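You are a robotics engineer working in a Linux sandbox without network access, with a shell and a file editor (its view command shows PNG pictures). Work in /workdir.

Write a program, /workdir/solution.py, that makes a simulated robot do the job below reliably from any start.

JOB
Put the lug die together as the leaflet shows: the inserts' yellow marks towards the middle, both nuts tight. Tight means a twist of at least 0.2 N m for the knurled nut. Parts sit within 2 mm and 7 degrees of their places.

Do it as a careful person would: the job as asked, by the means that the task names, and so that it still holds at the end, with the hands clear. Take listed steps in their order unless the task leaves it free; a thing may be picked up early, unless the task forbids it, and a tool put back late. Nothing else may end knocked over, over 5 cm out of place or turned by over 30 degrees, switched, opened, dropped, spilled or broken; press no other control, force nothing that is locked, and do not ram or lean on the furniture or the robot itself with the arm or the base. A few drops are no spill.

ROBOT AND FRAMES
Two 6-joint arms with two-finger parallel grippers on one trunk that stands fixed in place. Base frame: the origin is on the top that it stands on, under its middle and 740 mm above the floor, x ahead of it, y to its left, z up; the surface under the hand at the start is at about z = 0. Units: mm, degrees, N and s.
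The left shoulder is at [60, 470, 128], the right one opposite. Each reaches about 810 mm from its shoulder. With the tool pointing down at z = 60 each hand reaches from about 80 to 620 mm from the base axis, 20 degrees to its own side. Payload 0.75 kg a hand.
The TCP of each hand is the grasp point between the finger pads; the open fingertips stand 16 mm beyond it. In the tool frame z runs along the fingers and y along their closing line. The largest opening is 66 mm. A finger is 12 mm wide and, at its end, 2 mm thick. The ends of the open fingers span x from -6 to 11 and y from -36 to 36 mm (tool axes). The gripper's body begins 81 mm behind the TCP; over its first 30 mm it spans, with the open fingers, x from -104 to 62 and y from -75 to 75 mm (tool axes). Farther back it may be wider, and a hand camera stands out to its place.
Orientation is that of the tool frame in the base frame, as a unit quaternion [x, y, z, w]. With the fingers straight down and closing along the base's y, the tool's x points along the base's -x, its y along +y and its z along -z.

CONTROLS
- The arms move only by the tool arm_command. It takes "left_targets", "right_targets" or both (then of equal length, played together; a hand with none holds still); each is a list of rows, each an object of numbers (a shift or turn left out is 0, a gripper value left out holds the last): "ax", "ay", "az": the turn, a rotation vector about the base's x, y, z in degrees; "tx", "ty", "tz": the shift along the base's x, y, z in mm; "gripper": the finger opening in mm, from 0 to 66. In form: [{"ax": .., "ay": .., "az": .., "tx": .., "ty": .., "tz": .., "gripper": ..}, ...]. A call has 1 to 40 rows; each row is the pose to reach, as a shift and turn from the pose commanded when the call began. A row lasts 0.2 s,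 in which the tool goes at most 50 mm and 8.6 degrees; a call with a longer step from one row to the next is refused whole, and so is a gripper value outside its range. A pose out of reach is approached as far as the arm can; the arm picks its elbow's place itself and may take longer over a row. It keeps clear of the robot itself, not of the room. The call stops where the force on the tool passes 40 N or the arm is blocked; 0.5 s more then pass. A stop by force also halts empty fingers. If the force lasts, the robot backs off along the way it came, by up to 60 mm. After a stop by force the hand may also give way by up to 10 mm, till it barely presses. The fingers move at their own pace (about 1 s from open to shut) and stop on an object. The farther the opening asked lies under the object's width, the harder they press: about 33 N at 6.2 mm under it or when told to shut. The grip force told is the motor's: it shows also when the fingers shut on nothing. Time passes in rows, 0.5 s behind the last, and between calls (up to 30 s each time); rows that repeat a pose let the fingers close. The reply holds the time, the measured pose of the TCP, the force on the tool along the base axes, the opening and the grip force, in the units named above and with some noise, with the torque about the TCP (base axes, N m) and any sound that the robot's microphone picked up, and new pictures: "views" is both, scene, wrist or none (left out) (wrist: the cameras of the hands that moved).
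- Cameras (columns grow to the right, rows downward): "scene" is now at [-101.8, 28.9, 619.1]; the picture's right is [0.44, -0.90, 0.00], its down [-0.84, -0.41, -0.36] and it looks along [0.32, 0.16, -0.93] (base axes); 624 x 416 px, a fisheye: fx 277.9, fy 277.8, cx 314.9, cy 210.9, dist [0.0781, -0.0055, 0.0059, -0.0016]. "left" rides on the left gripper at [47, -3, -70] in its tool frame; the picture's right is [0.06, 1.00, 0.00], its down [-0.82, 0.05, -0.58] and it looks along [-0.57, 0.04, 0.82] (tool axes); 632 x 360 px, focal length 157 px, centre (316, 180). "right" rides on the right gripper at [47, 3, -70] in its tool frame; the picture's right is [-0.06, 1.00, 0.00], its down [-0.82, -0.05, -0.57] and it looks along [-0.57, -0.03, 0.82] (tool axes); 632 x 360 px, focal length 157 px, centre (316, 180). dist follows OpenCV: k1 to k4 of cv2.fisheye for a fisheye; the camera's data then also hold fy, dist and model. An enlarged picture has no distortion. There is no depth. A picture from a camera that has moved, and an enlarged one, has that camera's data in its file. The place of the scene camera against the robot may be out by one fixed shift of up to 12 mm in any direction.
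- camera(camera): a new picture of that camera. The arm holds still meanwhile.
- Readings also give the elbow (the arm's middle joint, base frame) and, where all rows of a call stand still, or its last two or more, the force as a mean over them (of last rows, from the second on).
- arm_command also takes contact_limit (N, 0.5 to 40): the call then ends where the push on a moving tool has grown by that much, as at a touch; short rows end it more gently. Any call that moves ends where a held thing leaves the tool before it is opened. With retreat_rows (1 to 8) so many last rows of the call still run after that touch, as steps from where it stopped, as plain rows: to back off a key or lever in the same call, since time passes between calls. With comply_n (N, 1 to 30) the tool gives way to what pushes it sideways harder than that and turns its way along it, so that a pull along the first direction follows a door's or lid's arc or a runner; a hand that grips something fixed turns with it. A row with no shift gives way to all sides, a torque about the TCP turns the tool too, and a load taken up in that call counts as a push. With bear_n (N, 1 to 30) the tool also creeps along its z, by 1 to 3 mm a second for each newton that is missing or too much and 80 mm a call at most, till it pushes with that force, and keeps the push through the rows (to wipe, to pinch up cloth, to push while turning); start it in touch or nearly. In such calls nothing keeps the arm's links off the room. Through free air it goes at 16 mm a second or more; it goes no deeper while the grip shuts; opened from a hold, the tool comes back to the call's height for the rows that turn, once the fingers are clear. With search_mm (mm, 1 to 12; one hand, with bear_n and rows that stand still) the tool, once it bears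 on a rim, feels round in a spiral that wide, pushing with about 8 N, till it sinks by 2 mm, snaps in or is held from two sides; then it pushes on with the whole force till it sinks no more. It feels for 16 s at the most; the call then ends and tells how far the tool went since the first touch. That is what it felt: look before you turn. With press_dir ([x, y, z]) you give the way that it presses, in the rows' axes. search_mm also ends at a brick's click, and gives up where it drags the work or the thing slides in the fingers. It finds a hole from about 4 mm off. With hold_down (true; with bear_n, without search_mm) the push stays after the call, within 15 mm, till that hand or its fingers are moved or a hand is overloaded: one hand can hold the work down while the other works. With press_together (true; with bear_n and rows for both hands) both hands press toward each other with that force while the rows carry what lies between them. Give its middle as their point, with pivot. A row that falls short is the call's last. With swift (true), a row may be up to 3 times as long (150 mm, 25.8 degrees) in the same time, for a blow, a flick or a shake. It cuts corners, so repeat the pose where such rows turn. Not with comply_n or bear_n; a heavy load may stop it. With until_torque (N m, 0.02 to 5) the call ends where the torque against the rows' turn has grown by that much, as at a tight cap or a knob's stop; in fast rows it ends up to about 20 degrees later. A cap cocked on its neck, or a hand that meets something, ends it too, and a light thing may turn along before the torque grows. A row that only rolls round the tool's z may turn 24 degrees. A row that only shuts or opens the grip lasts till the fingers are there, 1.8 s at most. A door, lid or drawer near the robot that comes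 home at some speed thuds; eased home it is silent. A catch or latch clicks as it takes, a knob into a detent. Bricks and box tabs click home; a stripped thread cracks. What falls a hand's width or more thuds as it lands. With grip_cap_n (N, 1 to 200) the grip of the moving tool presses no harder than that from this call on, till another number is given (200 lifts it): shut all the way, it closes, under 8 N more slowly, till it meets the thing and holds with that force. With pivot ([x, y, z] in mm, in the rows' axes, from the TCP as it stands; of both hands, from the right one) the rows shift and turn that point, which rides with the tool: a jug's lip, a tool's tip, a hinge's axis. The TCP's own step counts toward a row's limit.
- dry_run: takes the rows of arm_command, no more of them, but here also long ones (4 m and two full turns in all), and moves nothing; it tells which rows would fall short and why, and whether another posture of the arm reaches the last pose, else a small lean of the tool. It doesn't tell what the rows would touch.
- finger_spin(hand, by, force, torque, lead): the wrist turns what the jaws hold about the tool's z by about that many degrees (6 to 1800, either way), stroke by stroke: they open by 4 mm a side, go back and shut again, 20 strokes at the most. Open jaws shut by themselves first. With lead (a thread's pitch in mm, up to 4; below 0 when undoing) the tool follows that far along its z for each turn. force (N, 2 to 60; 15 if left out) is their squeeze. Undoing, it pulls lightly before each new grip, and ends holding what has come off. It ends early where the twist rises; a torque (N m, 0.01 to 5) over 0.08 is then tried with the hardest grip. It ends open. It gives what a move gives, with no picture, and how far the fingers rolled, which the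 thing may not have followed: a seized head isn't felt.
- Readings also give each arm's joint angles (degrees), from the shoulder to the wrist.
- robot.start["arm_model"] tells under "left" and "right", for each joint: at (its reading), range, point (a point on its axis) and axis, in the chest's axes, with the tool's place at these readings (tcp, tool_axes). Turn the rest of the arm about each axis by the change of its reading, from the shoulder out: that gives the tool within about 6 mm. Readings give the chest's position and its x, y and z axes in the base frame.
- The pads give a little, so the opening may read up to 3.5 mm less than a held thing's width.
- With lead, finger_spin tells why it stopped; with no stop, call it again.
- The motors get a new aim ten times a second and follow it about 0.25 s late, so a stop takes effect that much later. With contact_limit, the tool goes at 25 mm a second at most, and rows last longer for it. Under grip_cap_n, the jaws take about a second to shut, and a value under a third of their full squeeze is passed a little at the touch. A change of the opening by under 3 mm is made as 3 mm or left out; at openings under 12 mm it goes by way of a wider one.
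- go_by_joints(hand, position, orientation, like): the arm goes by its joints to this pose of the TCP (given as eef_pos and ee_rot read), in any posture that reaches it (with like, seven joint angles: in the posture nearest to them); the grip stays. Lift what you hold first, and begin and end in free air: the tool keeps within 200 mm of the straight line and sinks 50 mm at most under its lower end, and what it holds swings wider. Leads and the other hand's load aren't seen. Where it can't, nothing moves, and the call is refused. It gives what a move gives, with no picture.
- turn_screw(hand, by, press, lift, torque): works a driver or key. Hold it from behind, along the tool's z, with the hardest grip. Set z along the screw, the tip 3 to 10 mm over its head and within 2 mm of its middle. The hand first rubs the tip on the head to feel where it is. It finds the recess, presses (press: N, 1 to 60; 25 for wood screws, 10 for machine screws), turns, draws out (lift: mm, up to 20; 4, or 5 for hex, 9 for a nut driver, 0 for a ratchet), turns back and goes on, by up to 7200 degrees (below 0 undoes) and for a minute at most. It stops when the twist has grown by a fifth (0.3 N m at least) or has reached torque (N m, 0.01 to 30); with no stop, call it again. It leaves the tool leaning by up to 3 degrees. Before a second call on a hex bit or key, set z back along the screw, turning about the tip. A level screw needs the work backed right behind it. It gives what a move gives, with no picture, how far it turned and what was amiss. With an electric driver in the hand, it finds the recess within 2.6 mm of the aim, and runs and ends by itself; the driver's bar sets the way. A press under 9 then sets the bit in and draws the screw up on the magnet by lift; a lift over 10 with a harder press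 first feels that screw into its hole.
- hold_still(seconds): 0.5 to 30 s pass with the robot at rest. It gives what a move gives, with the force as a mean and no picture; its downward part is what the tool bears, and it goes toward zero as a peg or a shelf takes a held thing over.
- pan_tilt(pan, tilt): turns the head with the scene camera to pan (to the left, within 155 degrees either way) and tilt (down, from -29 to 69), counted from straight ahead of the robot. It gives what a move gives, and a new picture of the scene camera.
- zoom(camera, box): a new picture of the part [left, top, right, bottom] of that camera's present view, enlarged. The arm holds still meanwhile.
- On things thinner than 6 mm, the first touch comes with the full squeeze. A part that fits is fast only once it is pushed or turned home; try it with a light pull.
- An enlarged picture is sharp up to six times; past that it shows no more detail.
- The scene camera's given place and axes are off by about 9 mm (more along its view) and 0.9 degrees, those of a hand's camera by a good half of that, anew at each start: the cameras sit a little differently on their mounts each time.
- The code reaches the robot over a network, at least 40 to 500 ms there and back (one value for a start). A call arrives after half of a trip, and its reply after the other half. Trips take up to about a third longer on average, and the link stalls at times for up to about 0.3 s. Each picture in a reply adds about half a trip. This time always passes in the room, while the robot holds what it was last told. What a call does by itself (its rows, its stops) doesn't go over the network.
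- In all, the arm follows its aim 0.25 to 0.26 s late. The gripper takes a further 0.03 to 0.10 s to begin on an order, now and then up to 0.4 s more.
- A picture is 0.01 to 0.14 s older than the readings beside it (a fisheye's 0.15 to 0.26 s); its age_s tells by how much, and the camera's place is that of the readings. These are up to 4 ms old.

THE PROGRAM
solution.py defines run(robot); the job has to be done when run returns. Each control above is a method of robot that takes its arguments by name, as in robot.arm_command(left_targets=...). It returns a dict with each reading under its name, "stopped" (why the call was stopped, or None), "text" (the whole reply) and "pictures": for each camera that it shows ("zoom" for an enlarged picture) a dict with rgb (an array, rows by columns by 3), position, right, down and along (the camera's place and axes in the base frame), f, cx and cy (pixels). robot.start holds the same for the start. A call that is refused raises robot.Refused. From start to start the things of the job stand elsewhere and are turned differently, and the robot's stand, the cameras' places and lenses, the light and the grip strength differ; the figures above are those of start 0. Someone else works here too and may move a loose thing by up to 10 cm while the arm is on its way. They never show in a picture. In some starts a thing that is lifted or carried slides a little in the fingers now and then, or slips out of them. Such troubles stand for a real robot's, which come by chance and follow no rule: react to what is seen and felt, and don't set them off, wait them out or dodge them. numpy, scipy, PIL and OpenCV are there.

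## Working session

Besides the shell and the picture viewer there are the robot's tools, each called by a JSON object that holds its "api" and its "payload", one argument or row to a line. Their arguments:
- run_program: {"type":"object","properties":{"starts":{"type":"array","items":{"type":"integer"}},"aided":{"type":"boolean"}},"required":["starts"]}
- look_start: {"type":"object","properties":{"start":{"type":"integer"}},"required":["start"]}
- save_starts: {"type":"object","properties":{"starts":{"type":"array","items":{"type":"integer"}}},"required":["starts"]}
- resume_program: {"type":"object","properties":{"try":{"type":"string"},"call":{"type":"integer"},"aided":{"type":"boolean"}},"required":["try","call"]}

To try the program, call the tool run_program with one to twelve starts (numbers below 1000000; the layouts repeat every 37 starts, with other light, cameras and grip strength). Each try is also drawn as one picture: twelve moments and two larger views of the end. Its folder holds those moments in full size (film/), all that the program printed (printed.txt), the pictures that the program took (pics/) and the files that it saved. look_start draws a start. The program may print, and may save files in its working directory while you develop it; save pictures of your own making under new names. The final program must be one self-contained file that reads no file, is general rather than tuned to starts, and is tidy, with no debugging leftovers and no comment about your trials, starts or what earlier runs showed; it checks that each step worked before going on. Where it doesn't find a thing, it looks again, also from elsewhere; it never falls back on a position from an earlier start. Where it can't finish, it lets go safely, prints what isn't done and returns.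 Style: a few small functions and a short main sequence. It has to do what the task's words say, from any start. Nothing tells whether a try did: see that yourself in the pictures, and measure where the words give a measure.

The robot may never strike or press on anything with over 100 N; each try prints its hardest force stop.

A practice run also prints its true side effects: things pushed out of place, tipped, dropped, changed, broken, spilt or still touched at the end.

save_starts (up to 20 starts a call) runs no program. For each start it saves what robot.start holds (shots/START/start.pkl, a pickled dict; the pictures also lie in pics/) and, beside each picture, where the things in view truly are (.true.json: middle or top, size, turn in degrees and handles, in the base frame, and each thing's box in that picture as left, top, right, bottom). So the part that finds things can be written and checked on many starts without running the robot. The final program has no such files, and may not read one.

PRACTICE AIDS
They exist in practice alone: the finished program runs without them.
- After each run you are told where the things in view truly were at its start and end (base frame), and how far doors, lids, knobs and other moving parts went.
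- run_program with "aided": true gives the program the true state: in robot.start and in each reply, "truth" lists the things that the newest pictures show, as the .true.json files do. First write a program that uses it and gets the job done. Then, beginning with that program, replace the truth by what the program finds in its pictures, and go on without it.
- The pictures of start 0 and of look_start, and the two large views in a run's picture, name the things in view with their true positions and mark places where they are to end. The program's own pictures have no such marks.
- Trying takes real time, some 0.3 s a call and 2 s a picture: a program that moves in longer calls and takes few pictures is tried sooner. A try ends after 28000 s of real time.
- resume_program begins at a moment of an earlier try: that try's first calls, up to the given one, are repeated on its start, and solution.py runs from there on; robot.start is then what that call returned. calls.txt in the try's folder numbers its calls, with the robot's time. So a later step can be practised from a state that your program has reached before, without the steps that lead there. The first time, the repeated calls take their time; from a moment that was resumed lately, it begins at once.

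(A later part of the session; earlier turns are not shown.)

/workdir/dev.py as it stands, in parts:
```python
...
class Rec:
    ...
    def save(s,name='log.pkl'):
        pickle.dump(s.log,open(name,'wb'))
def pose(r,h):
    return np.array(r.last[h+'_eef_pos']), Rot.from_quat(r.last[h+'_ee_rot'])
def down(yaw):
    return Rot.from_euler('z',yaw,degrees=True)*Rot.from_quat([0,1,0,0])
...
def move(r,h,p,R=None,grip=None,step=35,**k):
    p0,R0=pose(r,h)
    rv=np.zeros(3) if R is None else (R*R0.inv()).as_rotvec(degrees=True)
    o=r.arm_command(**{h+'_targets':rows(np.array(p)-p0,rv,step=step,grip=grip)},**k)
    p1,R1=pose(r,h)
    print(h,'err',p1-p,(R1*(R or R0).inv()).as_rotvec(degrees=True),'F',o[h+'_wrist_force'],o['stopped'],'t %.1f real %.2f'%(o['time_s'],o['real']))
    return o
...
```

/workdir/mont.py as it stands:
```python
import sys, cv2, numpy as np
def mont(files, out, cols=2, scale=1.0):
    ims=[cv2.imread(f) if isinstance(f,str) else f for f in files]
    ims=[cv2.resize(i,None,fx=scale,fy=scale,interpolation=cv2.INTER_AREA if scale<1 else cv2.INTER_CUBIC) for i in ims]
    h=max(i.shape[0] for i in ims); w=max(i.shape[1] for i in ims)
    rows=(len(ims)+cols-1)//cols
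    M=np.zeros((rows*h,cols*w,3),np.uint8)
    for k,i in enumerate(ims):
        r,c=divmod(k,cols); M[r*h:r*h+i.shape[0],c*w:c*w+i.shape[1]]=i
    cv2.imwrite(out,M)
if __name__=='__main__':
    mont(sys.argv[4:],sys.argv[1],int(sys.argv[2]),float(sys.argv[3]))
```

View /workdir/v/a.png

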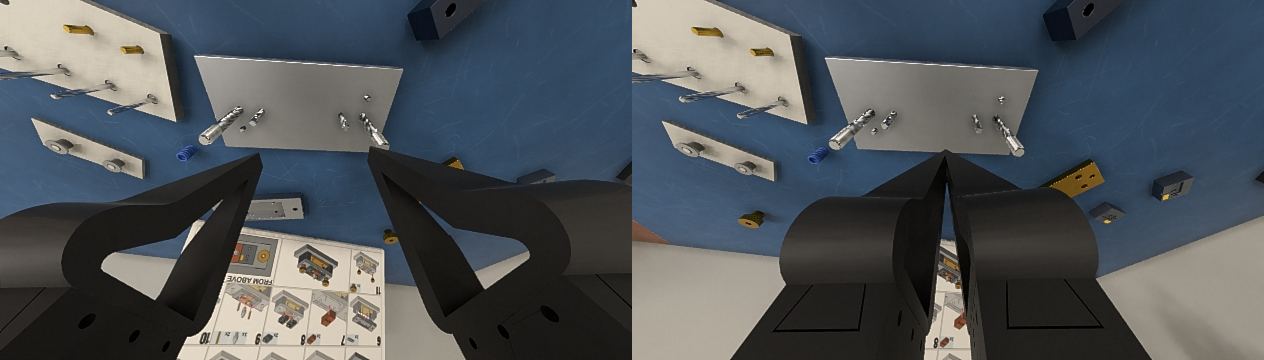

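View /workdir/v/b.png

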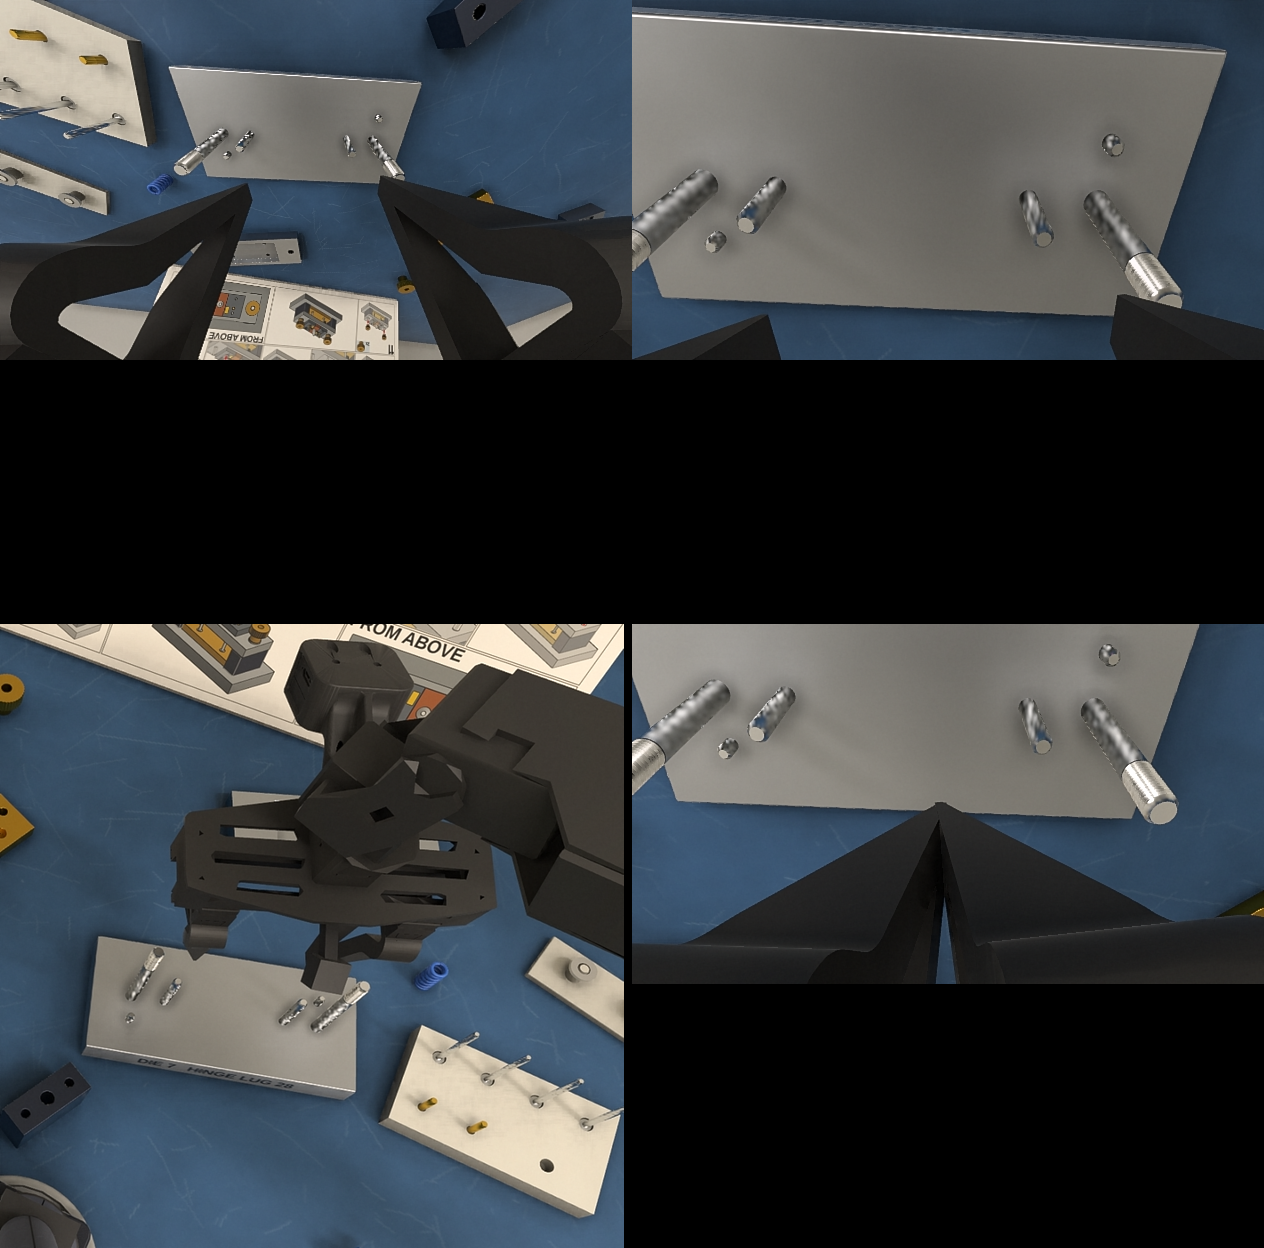

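```bash
cd /workdir; cat >> dev.py <<'EOF'
def camof(r,h):
    p,R=pose(r,h); s=1 if h=='right' else -1
    A=np.array([[-.058*s,.998,0],[-.822,-.046*s,-.568],[-.567,-.035*s,.823]])
    return p+R.apply([47,3*s,-70]), R.apply(A)
def zoom_at(r,h,c,rad):
    p,A=camof(r,h); q=A@(np.array(c)-p); u=316+157*q[0]/q[2]; v=180+157*q[1]/q[2]
    hh=max(30,157*rad/q[2]*1.1); hh=min(hh,179); w=hh*632/360
    u=np.clip(u,w,632-w); v=np.clip(v,hh,360-hh)
    return r.zoom(camera=h,box=[int(u-w),int(v-hh),int(u+w),int(v+hh)])
def go(r,h,p,R,grip=None,**k):
    move(r,h,p,R,grip=grip); return move(r,h,p,R,**k)
EOF
cat > solution.py <<'EOF'
import sys, os
sys.path.insert(0,'/workdir')
from dev import *
def visit(r,h,c,yaw,rad,z,back=15):
    c=np.array(c,float); f=np.array([np.cos(np.radians(yaw)),np.sin(np.radians(yaw)),0])
    p=c+f*back; p[2]=150; move(r,h,p,down(yaw)); p[2]=z
    go(r,h,p,down(yaw)); o=zoom_at(r,h,c,rad); p[2]=150; move(r,h,p,down(yaw))
def run(robot):
    r=Rec(robot); h='right'
    for yaw in (16,61,106,151,-30,-74):
        for z,b in ((115,-10),(135,40)):
            f=np.array([np.cos(np.radians(yaw)),np.sin(np.radians(yaw)),0])
            go(r,h,np.array([222,-64,z])+b*f,down(yaw)); zoom_at(r,h,[222,-64,40],85)
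    visit(r,h,[402,-91,14],22,55,60,20)
    visit(r,h,[402,-91,14],112,70,70,20)
    visit(r,h,[360,-304,14],15,35,50,-10)
    visit(r,h,[256,-240,25],0,45,85,-15)
    visit(r,h,[256,-240,25],90,55,85,15)
    visit(r,h,[217,-222,20],45,30,85,15)
    visit(r,h,[65,-290,15],90,20,60,-20)
    visit(r,h,[100,-193,12],90,20,50,-10)
    move(r,h,[277,-347,250],down(0))
    h='left'
    visit(r,h,[404,178,11],-40,20,50,-30)
    visit(r,h,[396,303,25],27,35,65,10)
    visit(r,h,[290,274,14],-6,28,45,20)
    visit(r,h,[290,274,14],-96,28,45,10)
    visit(r,h,[270,154,10],-25,55,50,20)
    visit(r,h,[270,154,10],-115,40,50,20)
    visit(r,h,[26,202,14],-97,28,45,20)
    for yaw in (-74,-30,-120):
        go(r,h,np.array([210,-20,120]),down(yaw)); zoom_at(r,h,[222,-64,40],85)
    move(r,h,[300,300,250],down(0))
    for box in ([395,60,455,120],[445,95,505,155],[440,60,500,120],[385,25,445,85]):
        r.zoom(camera='scene',box=box)
    r.save()
EOF
```

```text
(no output)
```

{"api": "run_program", "payload": {
  "starts": [0]
}}

```text
start 0: the program ran to its end; ended at 180 s after 126 calls; force stops 0; side effects: none; picture: runs/004_start0/film.png
truly, at the start (base frame, mm): die base middle [222.0, -64.0, 43.0], turned 106.0 degrees; spacer rail middle [396.0, 303.0, 17.0], turned 27.0 degrees; spacer rail middle [105.0, 20.0, 17.0], turned -118.0 degrees; ejector plate middle [270.0, 154.0, 5.0], turned 155.0 degrees; ejector pin middle [257.0, -207.0, 32.0], turned -92.0 degrees; ejector pin middle [256.0, -240.0, 32.0], turned -92.0 degrees; return spring middle [100.0, -193.0, 12.0], turned -45.0 degrees; return spring middle [316.0, -187.0, 12.0], turned 5.0 degrees; holder plate middle [402.0, -91.0, 7.0], turned 112.0 degrees; runner block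 middle [26.0, 202.0, 8.0], turned 173.0 degrees; cavity insert middle [211.0, 307.0, 8.0], turned -34.0 degrees; cavity insert middle [290.0, 274.0, 8.0], turned -6.0 degrees; sprue cone middle [65.0, -290.0, 15.0], turned -135.0 degrees; washer middle [366.0, -280.0, 15.0], turned -105.0 degrees; washer middle [353.0, -328.0, 15.0], turned -105.0 degrees; knurled nut middle [404.0, 178.0, 11.0], turned 163.0 degrees
truly, at the end (base frame, mm): die base middle [222.0, -64.0, 43.0], turned 106.0 degrees; spacer rail middle [396.0, 303.0, 17.0], turned 27.0 degrees; spacer rail middle [105.0, 20.0, 17.0], turned -118.0 degrees; ejector plate middle [270.0, 154.0, 5.0], turned 155.0 degrees; ejector pin middle [257.0, -207.0, 32.0], turned -92.0 degrees; ejector pin middle [256.0, -240.0, 32.0], turned -92.0 degrees; ejector pin middle [255.0, -273.0, 32.0], turned -92.0 degrees; ejector pin middle [254.0, -306.0, 32.0], turned -92.0 degrees; return spring middle [100.0, -193.0, 12.0], turned -45.0 degrees; return spring middle [316.0, -187.0, 12.0], turned 5.0 degrees; holder plate middle [402.0, -91.0, 7.0], turned 112.0 degrees; runner block middle [26.0, 202.0, 8.0], turned 173.0 degrees; cavity insert middle [211.0, 307.0, 8.0], turned -34.0 degrees; cavity insert middle [290.0, 274.0, 8.0], turned -6.0 degrees; core pin middle [217.0, -205.0, 17.0], turned -92.0 degrees; sprue cone middle [65.0, -290.0, 15.0], turned -135.0 degrees
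  2.1  -0.04] F [-0.3, 0.6, -5.8] None t 119.9 real 0.91
left err [ 5.31 -1.61 10.7 ] [-1.03  0.05  0.84] F [6.9, -5.9, 2.2] None t 121.8 real 0.95
left err [-2.79 -2.31 10.  ] [-1.09 -1.09 -0.42] F [2.7, -0.1, 4.6] None t 123.7 real 1.11
left err [-2.79  0.89 -2.7 ] [ 0.12  0.11 -0.65] F [-2.6, 1.6, 1.6] None t 124.8 real 0.93
left err [  0.91   0.39 -13.9 ] [ 1.11  1.43 -0.08] F [-0.9, 0.1, -5.2] None t 127.1 real 1.12
left err [ 2.85 -0.65  4.6 ] [-0.69  2.31  0.97] F [4.9, -2.8, -1.7] None t 130.7 real 1.84
left err [-1.25  0.75  9.8 ] [-1.08 -0.51 -0.49] F [2.4, -1.3, 4.1] None t 132.5 real 1.10
left err [-2.35  2.25 -2.  ] [ 0.09  0.08 -0.32] F [-2.9, 2.3, 1.8] None t 133.6 real 0.50
left err [ -0.05  -1.45 -12.5 ] [1.35 1.07 0.16] F [0.4, 0.3, -6.5] None t 135.9 real 0.88
left err [1.67 1.35 9.4 ] [ 1.62 -1.18 -0.18] F [-4.1, 8.0, -4.4] None t 139.0 real 1.57
left err [-0.93 -3.15  5.4 ] [ 0.1  -0.61  0.29] F [1.9, -2.1, 3.5] None t 140.7 real 1.13
left err [-0.93 -0.25 -0.7 ] [-0.3  -0.29  0.18] F [1.8, -3.0, 4.5] None t 141.9 real 0.55
left err [  0.17   1.25 -18.4 ] [ 1.65  1.63 -0.32] F [-1.8, 0.5, -5.0] None t 144.0 real 0.84
left err [2.55 1.73 1.1 ] [0.68 3.42 0.82] F [-0.8, 1.5, -6.1] None t 147.5 real 1.66
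left err [-0.05 -4.47 17.  ] [-2.12 -0.94 -0.58] F [0.2, -2.0, 3.1] None t 149.0 real 1.10
left err [-0.15 -0.17 -0.4 ] [ 0.18 -0.29 -0.16] F [0.1, -0.6, 3.5] None t 150.1 real 0.63
left err [ -1.95   3.33 -18.1 ] [ 2.08  0.78 -0.16] F [-0.5, 0.7, -5.8] None t 152.2 real 0.90
left err [ 1.54 -4.75 11.  ] [-0.67 -1.66  0.03] F [-1.0, -9.1, 1.7] None t 154.5 real 1.33
left err [-1.66  3.05  9.1 ] [-1.07 -0.18 -0.06] F [-1.1, -2.3, 4.3] None t 156.2 real 1.01
left err [ 0.74  4.15 -3.3 ] [0.66 0.12 0.35] F [-1.0, 4.3, 1.8] None t 157.5 real 0.94
left err [ 0.04 -1.55 -9.7 ] [ 1.46 -0.09 -0.22] F [-0.4, 1.6, -5.6] None t 159.8 real 1.01
left err [-1.5  1.1  3.4] [-1.33 -0.43 -0.47] F [-3.6, 13.4, -3.8] None t 162.3 real 1.33
left err [ 0.1 -2.2  0.2] [0.   0.   0.26] F [-5.1, 14.6, -4.0] None t 163.4 real 0.58
left err [ 1.3 -0.4  0.3] [ 0.55 -0.15 -0.13] F [-2.3, 8.0, -2.4] None t 166.3 real 1.26
left err [ 1.1 -0.7 -3. ] [ 0.55 -0.15  0.09] F [3.0, -8.8, 3.0] None t 167.4 real 0.92
left err [-0.8  1.8 -0.1] [0.77 1.64 0.83] F [-5.1, 13.0, -4.4] None t 171.5 real 2.04
left err [ 1.8 -0.7  1.2] [ 0.28  0.43 -0.25] F [1.7, -4.1, 2.6] None t 172.6 real 0.62
left err [ 1.7 -3.9  1.1] [ 2.29  0.46 -0.92] F [4.7, -3.8, 0.1] None t 177.8 real 2.81
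```

```bash
cd /workdir; P=runs/004_start0/pics; Z=($(ls $P/*zoom.png)); echo ${#Z[@]}; python3 mont.py v/a.png 2 1 ${Z[@]:12:8}; python3 mont.py v/b.png 2 1 ${Z[@]:20:7} ${Z[4]};  python3 mont.py v/c.png 2 1 ${Z[@]:30:4}
```

```text
34
```

View /workdir/v/a.png

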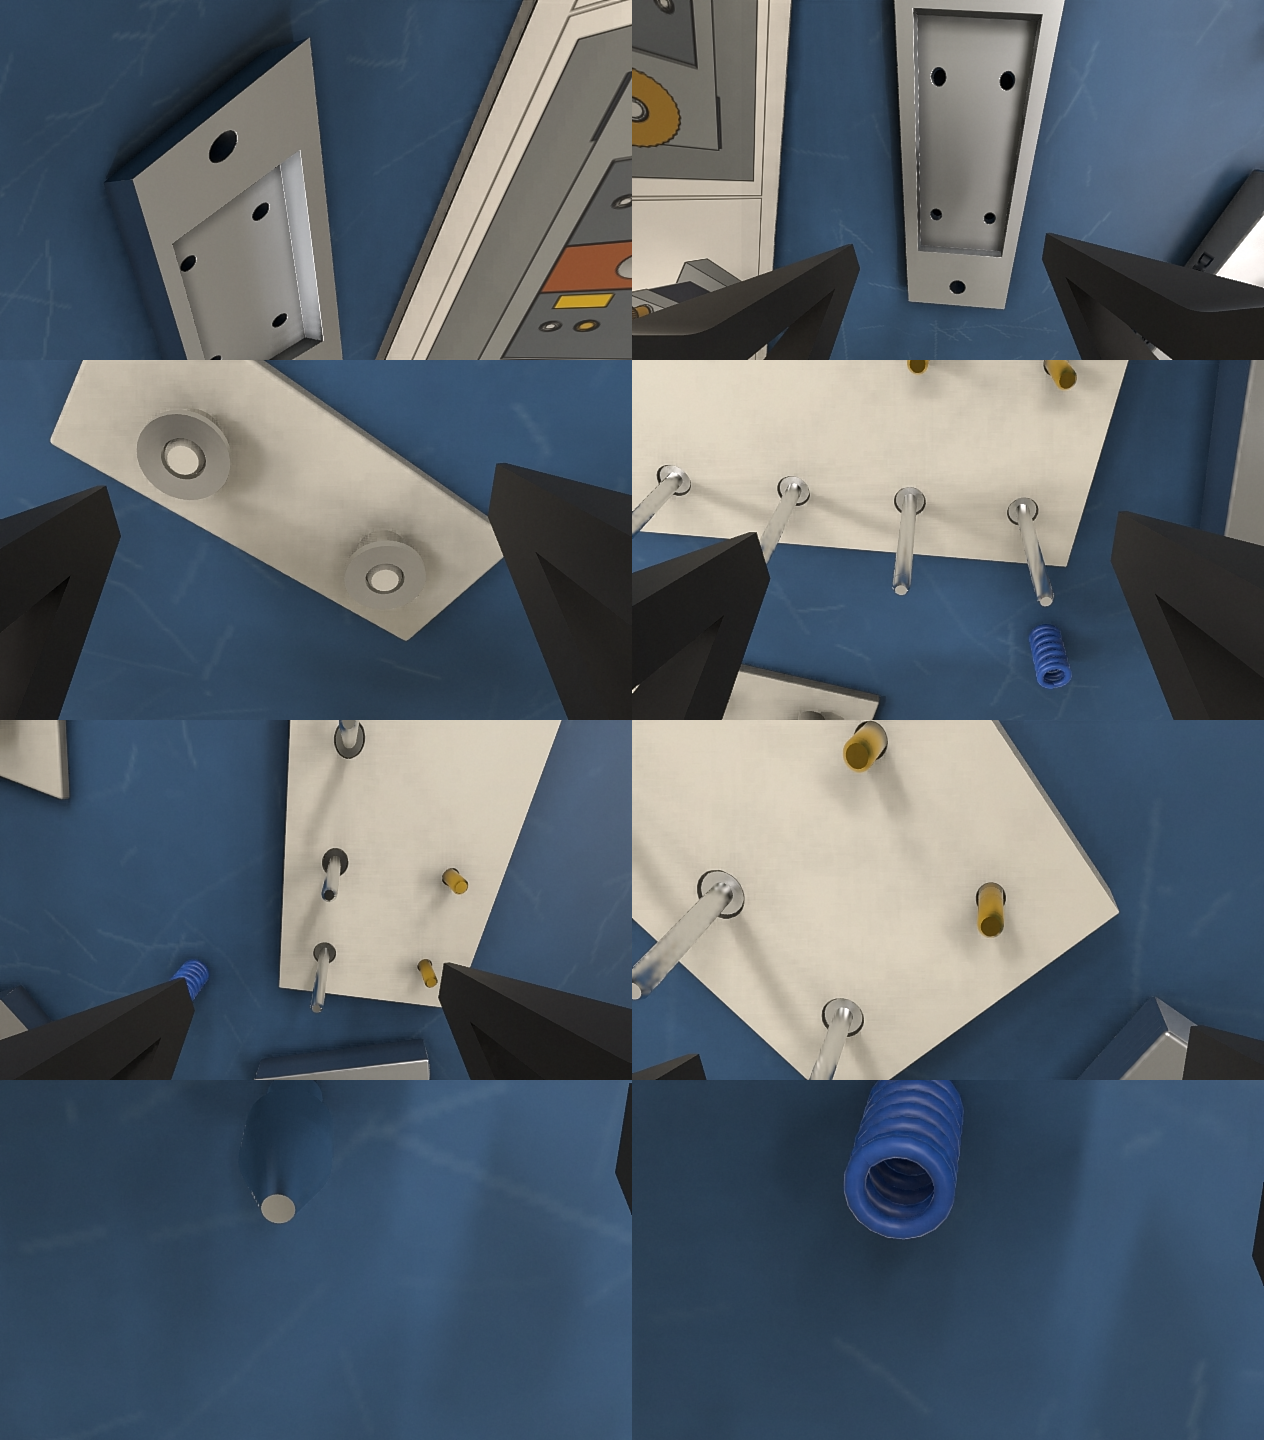

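View /workdir/v/b.png

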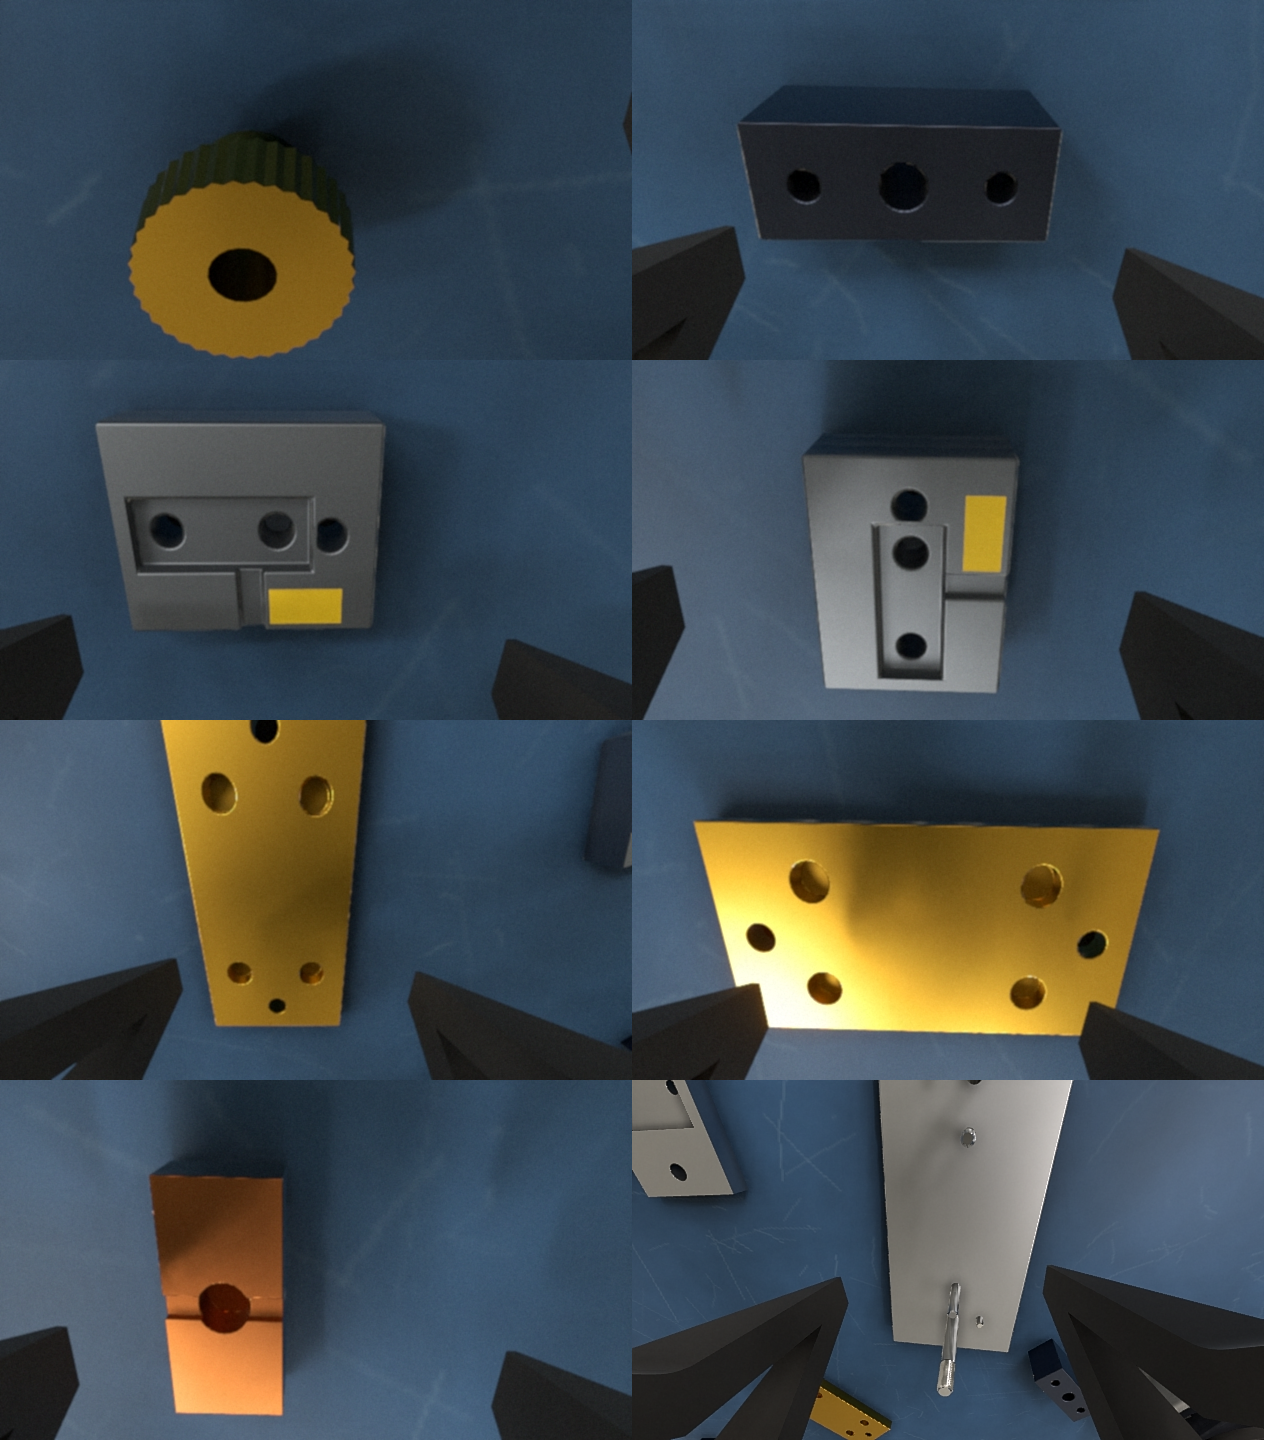

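View /workdir/v/c.png

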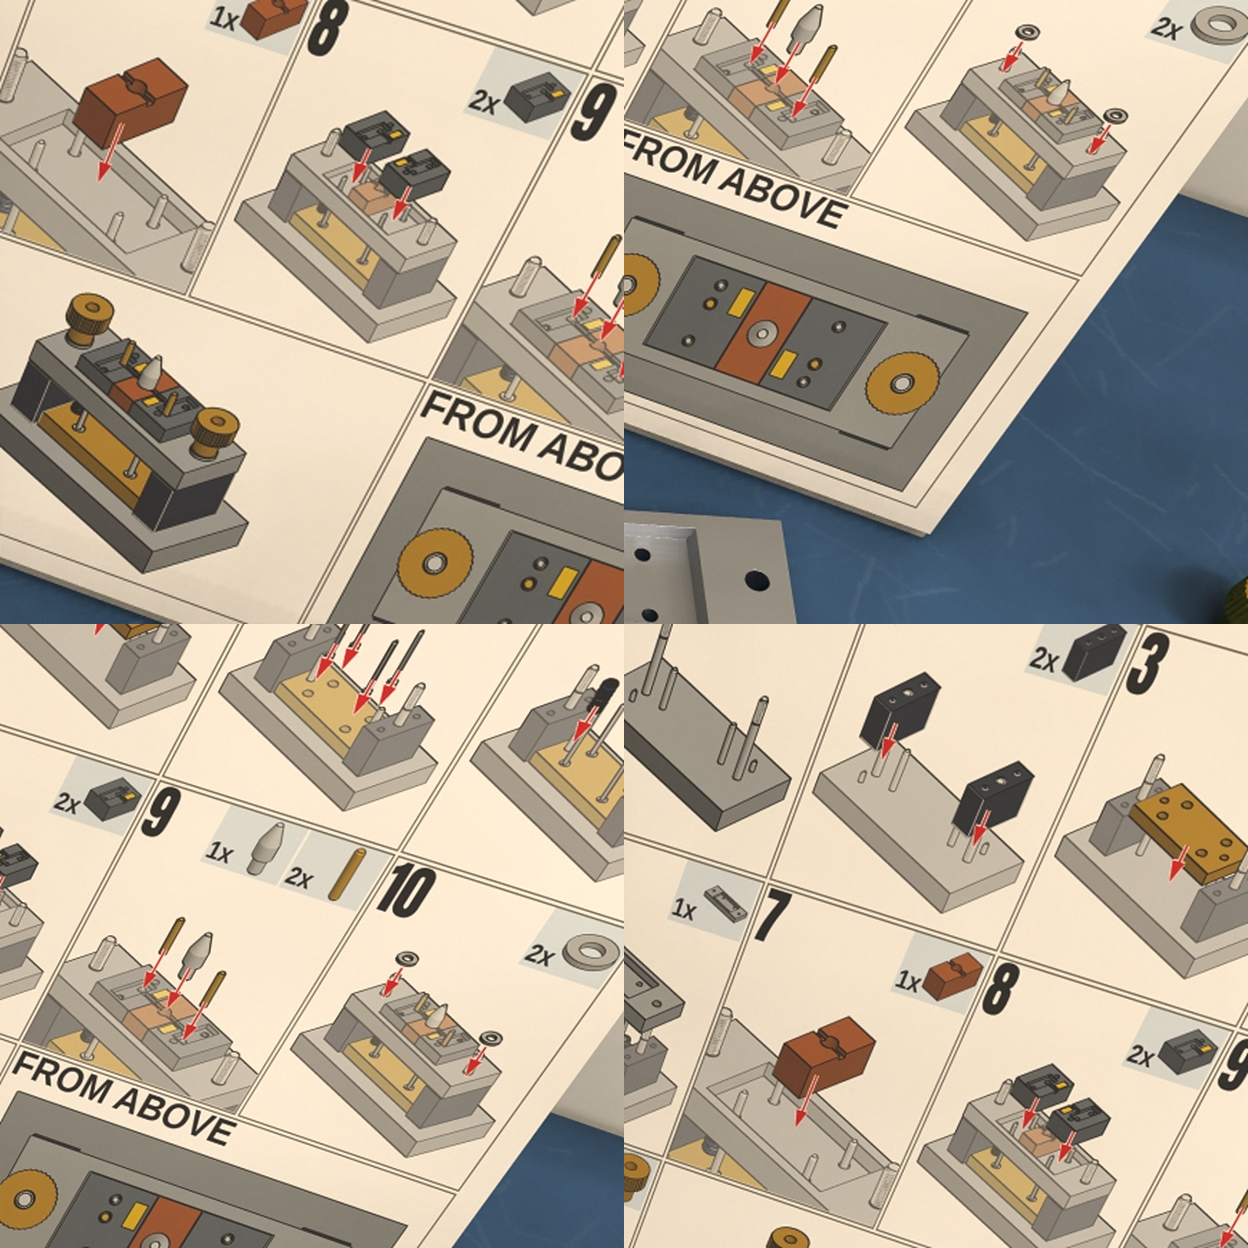

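```bash
cd /workdir; cat > geo.py <<'EOF'
import numpy as np, cv2, pickle
from scipy.spatial.transform import Rotation as Rot
from scipy.optimize import least_squares
np.set_printoptions(precision=2, suppress=True, linewidth=160)
def load(run): return pickle.load(open(f'/workdir/runs/{run}/log.pkl','rb'))
def zooms(run): return [o['pictures']['zoom'] for n,k,o in load(run) if n=='zoom']
def K(p): return np.array([[p['f'],0,p['cx']],[0,p['f'],p['cy']],[0,0,1.]])
def pnp(p,obj,img):
    ok,rv,t=cv2.solvePnP(np.array(obj,float),np.array(img,float),K(p),None,flags=cv2.SOLVEPNP_SQPNP)
    rv,t=cv2.solvePnPRefineLM(np.array(obj,float),np.array(img,float),K(p),None,rv,t)
    R=cv2.Rodrigues(rv)[0]; q=(np.array(obj)@R.T+t.T)@K(p).T
    return R,t.ravel(),np.abs(q[:,:2]/q[:,2:]-img).max()
def back(p,R,t,uv,z):
    d=np.c_[np.atleast_2d(uv),np.ones(len(np.atleast_2d(uv)))]@np.linalg.inv(K(p)).T@R; e=-R.T@t
    return e+d*((z-e[2])/d[:,2:])
def rect(p,R,t,z,hx,hy,s=8):
    X,Y=np.meshgrid(np.arange(-hx,hx,1/s),np.arange(hy,-hy,-1/s))
    q=(np.stack([X,Y,0*X+z],-1)@R.T+t)@K(p).T
    im=cv2.remap(p['rgb'][...,::-1],(q[...,0]/q[...,2]).astype('f4'),(q[...,1]/q[...,2]).astype('f4'),cv2.INTER_CUBIC)
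    return im
EOF
python3 - <<'EOF'
from geo import *
Z=zooms('004_start0')
def rep(name,p,obj,img,z,pts):
    R,t,e=pnp(p,obj,img); print(name,'err',round(e,2),'eye',-R.T@t)
    for k,v in pts.items():
        zz=z
        if isinstance(v,tuple): v,zz=v
        print('  ',k,back(p,R,t,v,zz)[:,:2].ravel())
    return R,t
def box(hx,hy,z): return [[hx,hy,z],[hx,-hy,z],[-hx,-hy,z],[-hx,hy,z]]
# rail
rep('rail',Z[21],[[-11,-28,34],[-11,28,34],[11,28,34],[11,-28,34]],[[738-632,124],[1062-632,128],[1048-632,240],[758-632,239]],34,{'c':[[879-632,187],[927-632,188]],'s':[[787-632,186],[821-632,186],[986-632,188],[1018-632,188]]})
rep('insert',Z[22],[[-16,-20.5,16],[-16,20.5,16],[16,20.5,16],[16,-20.5,16]],[[96,423-360],[386,423-360],[372,628-360],[132,629-360]],16,{'h1':([[149,170],[185,170]],13),'h2':([[258,170],[295,170]],13),'h3':[[315,175],[348,175]],'cav':[[124,136],[317,136],[315,212],[135,212]],'yel':[[269,229],[342,229],[341,264],[269,264]],'gate':[[236,230],[265,230]]})
rep('ej',Z[25],[[-50,25,10],[50,25,10],[50,-25,10],[-50,-25,10]][::1],[[694-632,821-720],[1160-632,829-720],[1108-632,1036-720],[748-632,1027-720]],10,{'a':[[789-632,161],[830-632,161]],'b':[[1021-632,165],[1063-632,165]],'c':[[808-632,268],[842-632,268]],'d':[[747-632,217],[775-632,217],[1077-632,224],[1109-632,224]]})
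EOF
```

```text
rail err 2.84 eye [-34.71   2.28 126.36]
   c [ 0.09 -4.71  0.21  4.13]
   s [  0.03 -21.35  -0.02 -15.24   0.12  15.15   0.07  21.19]
insert err 2.09 eye [-27.2    6.49 107.1 ]
   h1 [ -0.13 -16.07  -0.13 -10.33]
   h2 [-0.11  1.41 -0.11  7.4 ]
   h3 [-0.19 10.53 -0.18 15.77]
   cav [ -6.04 -18.3   -6.07  10.77   5.83  10.6    5.71 -18.63]
   yel [ 8.71  2.95  8.78 15.16 15.15 15.22 15.05  2.73]
   gate [ 8.86 -2.53  8.88  2.28]
ej err 0.4 eye [  7.03  32.03 115.81]
   a [-31.45  13.26 -21.94  13.43]
   b [21.84 13.37 31.35 13.54]
   c [-31.19 -13.02 -22.18 -12.79]
   d [-44.29   0.1  -37.29   0.25  36.91   0.14  44.64   0.31]
```

```bash
cd /workdir; cat > vis.py <<'EOF'
import numpy as np, cv2
from scipy.spatial.transform import Rotation as Rot

def frame(pos=(0,0,0), yaw=0.0, rot=None):
    T=np.eye(4); T[:3,:3]=Rot.from_euler('z',yaw,degrees=True).as_matrix() if rot is None else rot; T[:3,3]=pos; return T
def apply(T,P): return np.asarray(P,float)@T[:3,:3].T+T[:3,3]
inv=np.linalg.inv
def twist(x): return frame(x[:3],rot=Rot.from_rotvec(x[3:],degrees=True).as_matrix())
def untwist(T): return np.r_[T[:3,3],Rot.from_matrix(T[:3,:3]).as_rotvec(degrees=True)]

def line(a,b,step):
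    a,b=np.array(a,float),np.array(b,float); L=np.linalg.norm(b-a); n=max(2,int(round(L/step)))
    return np.c_[a+np.outer((np.arange(n)+.5)/n,b-a),np.tile((b-a)/L,(n,1))]
def ring(x,y,z,r,n=24):
    a=np.arange(n)*2*np.pi/n; c,s=np.cos(a),np.sin(a)
    return np.c_[x+r*c,y+r*s,0*a+z,-s,c,0*a]
def corners(x,y,z,sx,sy): return [(x+i*sx/2,y+j*sy/2,z) for i,j in ((1,1),(-1,1),(-1,-1),(1,-1))]
def rect(x,y,z,sx,sy,step=2):
    c=corners(x,y,z,sx,sy); return np.vstack([line(c[i-1],c[i],step) for i in range(4)])
def box(x,y,z0,z1,sx,sy,step=2):
    return np.vstack([rect(x,y,z,sx,sy,step) for z in (z0,z1)]+[line(a,b,step) for a,b in zip(corners(x,y,z0,sx,sy),corners(x,y,z1,sx,sy))])
class Shape:
    def __init__(s,edges=(),blocks=(),rods=()):
        s.edges=np.vstack(edges) if len(edges) else np.zeros((0,6)); s.blocks=list(blocks); s.rods=list(rods)
    def outline(s,eye):
        out=[s.edges]
        for x,y,z0,z1,r0,r1 in s.rods:
            d=np.hypot(eye[0]-x,eye[1]-y); a=np.arctan2(eye[1]-y,eye[0]-x)
            c=np.clip((r0+(r1-r0)*(eye[2]-z0)/(z1-z0))/max(d,1e-6),-1,1)
            for b in (a+np.arccos(c),a-np.arccos(c)):
                e=line((x+r0*np.cos(b),y+r0*np.sin(b),z0),(x+r1*np.cos(b),y+r1*np.sin(b),z1),1.5)
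                if abs(c)>=.97: e[:,:3]=np.nan
                out.append(e)
        return np.vstack(out)
    def hides(s,P,eye,slack=.2):
        D=eye-P; D[np.abs(D)<1e-9]=1e-9; hid=np.zeros(len(P),bool)
        for x,y,z0,z1,sx,sy in s.blocks:
            a=(np.array([x-sx/2,y-sy/2,z0])+slack-P)/D; b=(np.array([x+sx/2,y+sy/2,z1])-slack-P)/D
            hid|=np.maximum(np.minimum(a,b).max(1),0)<np.minimum(np.maximum(a,b).min(1),1)
        for x,y,z0,z1,r0,r1 in s.rods:
            a,b=(z0+slack-P[:,2])/D[:,2],(z1-slack-P[:,2])/D[:,2]
            lo,hi=np.maximum(np.minimum(a,b),0),np.minimum(np.maximum(a,b),1)
            Q=P[:,:2]-(x,y); t=np.clip(-(Q*D[:,:2]).sum(1)/(D[:,:2]**2).sum(1),lo,hi)
            r=r0+(r1-r0)*(P[:,2]+t*D[:,2]-z0)/(z1-z0)-slack
            hid|=(lo<hi)&(np.linalg.norm(Q+t[:,None]*D[:,:2],axis=1)<r)
        return hid
class View:
    def __init__(s,pic,T=None,blur=1.0):
        s.rgb=pic['rgb']; s.f=pic['f']; s.c=np.array([pic['cx'],pic['cy']])-.5
        if T is None:
            u,_,v=np.linalg.svd(np.c_[pic['right'],pic['down'],pic['along']]); T=frame(pic['position'],rot=u@v)
        s.T=T; s.free=np.ones(s.rgb.shape[:2],bool); s.grads={}
    def grad(s,blur):
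        if blur not in s.grads:
            im=cv2.GaussianBlur(np.log(s.rgb.astype('f4')+30),(0,0),blur)
            s.grads[blur]=[cv2.Sobel(im,cv2.CV_32F,*d,scale=blur*40/8) for d in ((1,0),(0,1))]
        return s.grads[blur]
    def project(s,P):
        Q=apply(inv(s.T),P); return Q[...,:2]/np.maximum(Q[...,2:],1e-3)*s.f+s.c
    def inside(s,uv):
        h,w=s.free.shape; ok=np.isfinite(uv).all(1); ok[ok]=(uv[ok]>3).all(1)&(uv[ok]<(w-4,h-4)).all(1)
        ok[ok]=s.free[uv[ok,1].astype(int),uv[ok,0].astype(int)]; return ok
    def strength(s,uv,n,blur):
        m=uv.astype('f4'); gx,gy=[cv2.remap(g,m,None,cv2.INTER_LINEAR) for g in s.grad(blur)]
        nx,ny=n[:,0,None,None].astype('f4'),n[:,1,None,None].astype('f4')
        return np.maximum(np.linalg.norm(gx*nx+gy*ny,axis=2)-.7*np.linalg.norm(gx*ny-gy*nx,axis=2),0)
def seen(view,shape,T,others=()):
    eye=view.T[:3,3]; E=shape.outline(apply(inv(T),eye)); P=apply(T,E[:,:3]); uv=view.project(P); ok=view.inside(uv)
    for sh,U in [(shape,T),*others]:
        Ui=inv(U); ok[ok]=~sh.hides(apply(Ui,P[ok]),apply(Ui,eye))
    d=view.project(apply(T,E[:,:3]+.1*E[:,3:]))-uv; n=d[:,::-1]*(1,-1)/np.maximum(np.linalg.norm(d,axis=1,keepdims=True),1e-9)
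    return ok,E[:,:3],uv,n
def match(view,uv,n,reach,blur):
    t=np.linspace(-reach,reach,2*int(min(reach*1.5,20))+1); g=view.strength(uv[:,None]+t[None,:,None]*n[:,None],n,blur)
    peak=(g[:,1:-1]>=g[:,:-2])&(g[:,1:-1]>g[:,2:]); gain=g[:,1:-1]/(g[:,1:-1]+2.5)
    k=np.argmax(peak*gain*np.exp(-(t[1:-1]/reach)**2*1.5),1); i=np.arange(len(k))
    a,b,c=g[i,k],g[i,k+1],g[i,k+2]
    off=t[k+1]+(t[1]-t[0])*np.clip((a-c)/np.minimum(2*(a-2*b+c),-1e-6),-.5,.5)
    return off,peak[i,k]*np.clip((b-.4)/2,0,1)
def sweep(view,shape,T,reach,others=(),yaws=(0,)):
    best=(-1,T); depth=apply(inv(view.T),T[:3,3])[2]; px=reach*view.f/depth; blur=max(1.5,round(px/16))
    g=np.arange(-px,px+.1,blur); S=np.stack(np.meshgrid(g,g),-1).reshape(-1,2); S=S[np.hypot(*S.T)<=px]
    for a in yaws:
        U=T@frame(yaw=a); ok,_,uv,n=seen(view,shape,U,others); k=np.flatnonzero(ok)[::max(1,ok.sum()//150)]
        if len(k)<5: continue
        e=view.strength(uv[k,None]+S,n[k],blur); sc=(e/(e+2.5)).mean(0)*(1-.15*(S**2).sum(1)/px**2); j=sc.argmax()
        if sc[j]>best[0]:
            ray=lambda p:np.r_[(p-view.c)/view.f,1]/np.linalg.norm(np.r_[(p-view.c)/view.f,1]); m=uv[k].mean(0)
            w=np.cross(ray(m),ray(m+S[j])); best=(sc[j],view.T@twist(np.r_[0,0,0,np.degrees(w)])@inv(view.T)@U)
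    return best[1]
def fit(view,shape,T,prior,sigma,others=(),reaches=(14,9,6,4,3,3)):
    for reach in reaches:
        ok,P,uv,n=seen(view,shape,T,others); P,uv,n=P[ok],uv[ok],n[ok]
        if len(P)<5: return T,0,0
        off,w=match(view,uv,n,reach,1.0 if reach<7 else 1.5)
        J=np.stack([((view.project(apply(T@twist(d*.01),P))-uv)*n).sum(1)*100 for d in np.eye(6)],1)
        x0=untwist(inv(T)@prior); L=np.diag(1/np.square(sigma)); x=np.zeros(6); noise=max(2.5,reach/2)
        for scale in (reach/2,reach/3,reach/4,reach/4):
            v=w/(1+((off-J@x)/max(scale,.8))**2)/noise**2; H=J.T@(J*v[:,None])+L; x=np.linalg.solve(H,J.T@(v*off)+L@x0)
        T=T@twist(x)
    return T,np.mean(w*(np.abs(off-J@x)<1.5)),np.sqrt(np.diag(inv(H)))
def draw(view,items,others=(),scale=1):
    im=cv2.resize(view.rgb[...,::-1].copy(),None,fx=scale,fy=scale,interpolation=cv2.INTER_CUBIC)
    for k,(shape,T) in enumerate(items):
        ok,P,uv,n=seen(view,shape,T,[o for o in list(items)+list(others) if o[1] is not T])
        for p in uv[ok]: cv2.circle(im,tuple(np.round((p+.5)*scale-.5).astype(int).tolist()),max(0,scale-1),[(0,0,255),(0,255,0),(255,0,255),(0,255,255)][k%4],-1)
    return im
EOF
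cat > m1.py <<'EOF'
from geo import *; from vis import *; from mont import mont
def base(p):
    H,sx,gx,gh,dy,dh,rs,rg,rd,ts,tg,td=p
    rods=[];ed=[box(0,0,0,H,180,85,3)]
    for s in (1,-1):
        for x,y,top,r,tr in ((s*sx,0,86,rs,ts),(s*gx,0,gh,rg,tg),(s*sx,s*dy,dh,rd,td)):
            rods.append((x,y,H,top-1.5,r,r)); ed+= [ring(x,y,top,tr,16),ring(x,y,H,r,16)]
    return Shape(ed,[(0,0,0,H,180,85)],rods)
def refine(make,p,views,Ts,reaches=(8,5,4,3,3),sig=2):
    p=np.array(p,float); p0=p.copy()
    for reach in reaches:
        sh=make(p); obs=[]
        for v,T in zip(views,Ts):
            ok,P,uv,n=seen(v,sh,T); off,w=match(v,uv[ok],n[ok],reach,1.0); obs.append((ok,uv[ok]+off[:,None]*n[ok],n[ok],w))
        def res(x):
            sh=make(x[:len(p)]); r=[(x[:len(p)]-p0)/sig*.3]
            for i,(v,T,(ok,uv,n,w)) in enumerate(zip(views,Ts,obs)):
                U=T@twist(x[len(p)+6*i:][:6]); E=sh.outline(apply(inv(T),v.T[:3,3]))
                r.append(np.nan_to_num(((v.project(apply(U,E[ok,:3]))-uv)*n).sum(1)*np.sqrt(w)))
            return np.concatenate(r)
        import vis; L=vis.line; cache=[]
        def rec(a,b,step): o=L(a,b,step); cache.append(len(o)); return o
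        cnt={}
        x=least_squares(res,np.r_[p,np.zeros(6*len(Ts))],loss='cauchy',f_scale=max(.7,reach/4),max_nfev=6).x
        p=x[:len(p)]; Ts=[T@twist(x[len(p)+6*i:][:6]) for i,T in enumerate(Ts)]
    return p,Ts
if __name__=='__main__':
    import vis
    _l=vis.line
    def line_fixed(a,b,step):
        a,b=np.array(a,float),np.array(b,float); L=np.linalg.norm(b-a); n=12 if abs(a[2]-b[2])>.01 else max(2,int(round(L/step)))
        return np.c_[a+np.outer((np.arange(n)+.5)/n,b-a),np.tile((b-a)/L,(n,1))]
    vis.line=line_fixed
    Z=zooms('004_start0'); V=[View(z) for z in Z[:12]+Z[27:30]]
    p=[16,62,41,48,18,24,4,3,2.5,3,2,1.5]; T0=frame((222,-64,0),106); Ts=[]
    for v in V:
        T=sweep(v,base(p),T0,20,yaws=(-4,-2,0,2,4)); T,q,sd=fit(v,base(p),T,T0,[10,10,10,4,4,4],reaches=(25,20,14,9,6,4,3,3)); Ts.append(T); print(untwist(inv(T0)@T),round(q,2),sd)
    p,Ts=refine(base,p,V,Ts); print(p)
    pickle.dump(Ts,open('baseT.pkl','wb'))
    mont([draw(v,[(base(p),T)]) for v,T in zip(V,Ts)][:12:2]+[draw(v,[(base(p),T)]) for v,T in zip(V,Ts)][12:14],'v/a.png',2)
EOF
time python3 m1.py
```

```text
[-13.67  12.02   0.25   5.13  -0.31  -6.63] 0.71 [0.14 0.12 0.27 0.28 0.22 0.1 ]
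[-6.05 13.58  4.66  4.87 -0.52 -6.27] 0.79 [0.15 0.14 0.31 0.17 0.24 0.09]
[-11.89  10.08  -0.02   4.85   0.39  -6.59] 0.67 [0.2  0.13 0.35 0.22 0.32 0.14]
[-8.27 15.03  3.48  4.49  0.2  -6.16] 0.75 [0.24 0.15 0.47 0.27 0.39 0.13]
[-10.94   8.94   0.38   4.63   0.49  -6.41] 0.82 [0.33 0.15 0.47 0.28 0.35 0.15]
[-12.84  15.52   1.66   4.43   0.8   -6.14] 0.87 [0.38 0.19 0.7  0.36 0.45 0.22]
[-9.9   8.53  1.67  4.26 -0.28 -6.69] 0.76 [0.15 0.14 0.29 0.18 0.19 0.11]
[-16.07  14.9   -0.89   4.11   0.53  -6.25] 0.8 [0.18 0.15 0.39 0.27 0.3  0.11]
[-12.72  14.31  -0.08   4.11   0.52  -6.29] 0.62 [0.18 0.15 0.43 0.24 0.24 0.12]
[-13.23  14.46  -0.34   3.6    0.38  -6.32] 0.61 [0.19 0.15 0.42 0.26 0.27 0.12]
[-13.51  14.39  -0.07   3.37   0.66  -6.3 ] 0.64 [0.19 0.15 0.44 0.24 0.22 0.13]
[12.11 11.44 -1.03  3.81 -0.64 -6.48] 0.35 [0.43 0.16 0.53 0.31 0.46 0.16]
[-7.83 14.28  7.76  0.62  2.71  1.49] 0.81 [0.27 0.13 0.39 0.21 0.2  0.1 ]
[-10.74  14.09   7.06   0.62   2.73   1.29] 0.59 [0.22 0.14 0.43 0.23 0.2  0.12]
[-6.24 12.31  7.97  0.84  3.15  1.48] 0.62 [0.22 0.15 0.39 0.24 0.22 0.13]
[17.34 63.2  40.62 50.85 18.13 25.76  3.85  2.78  2.4   3.11  2.24  1.44]
real	0m21.707s
user	0m26.416s
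sys	0m0.487s
```

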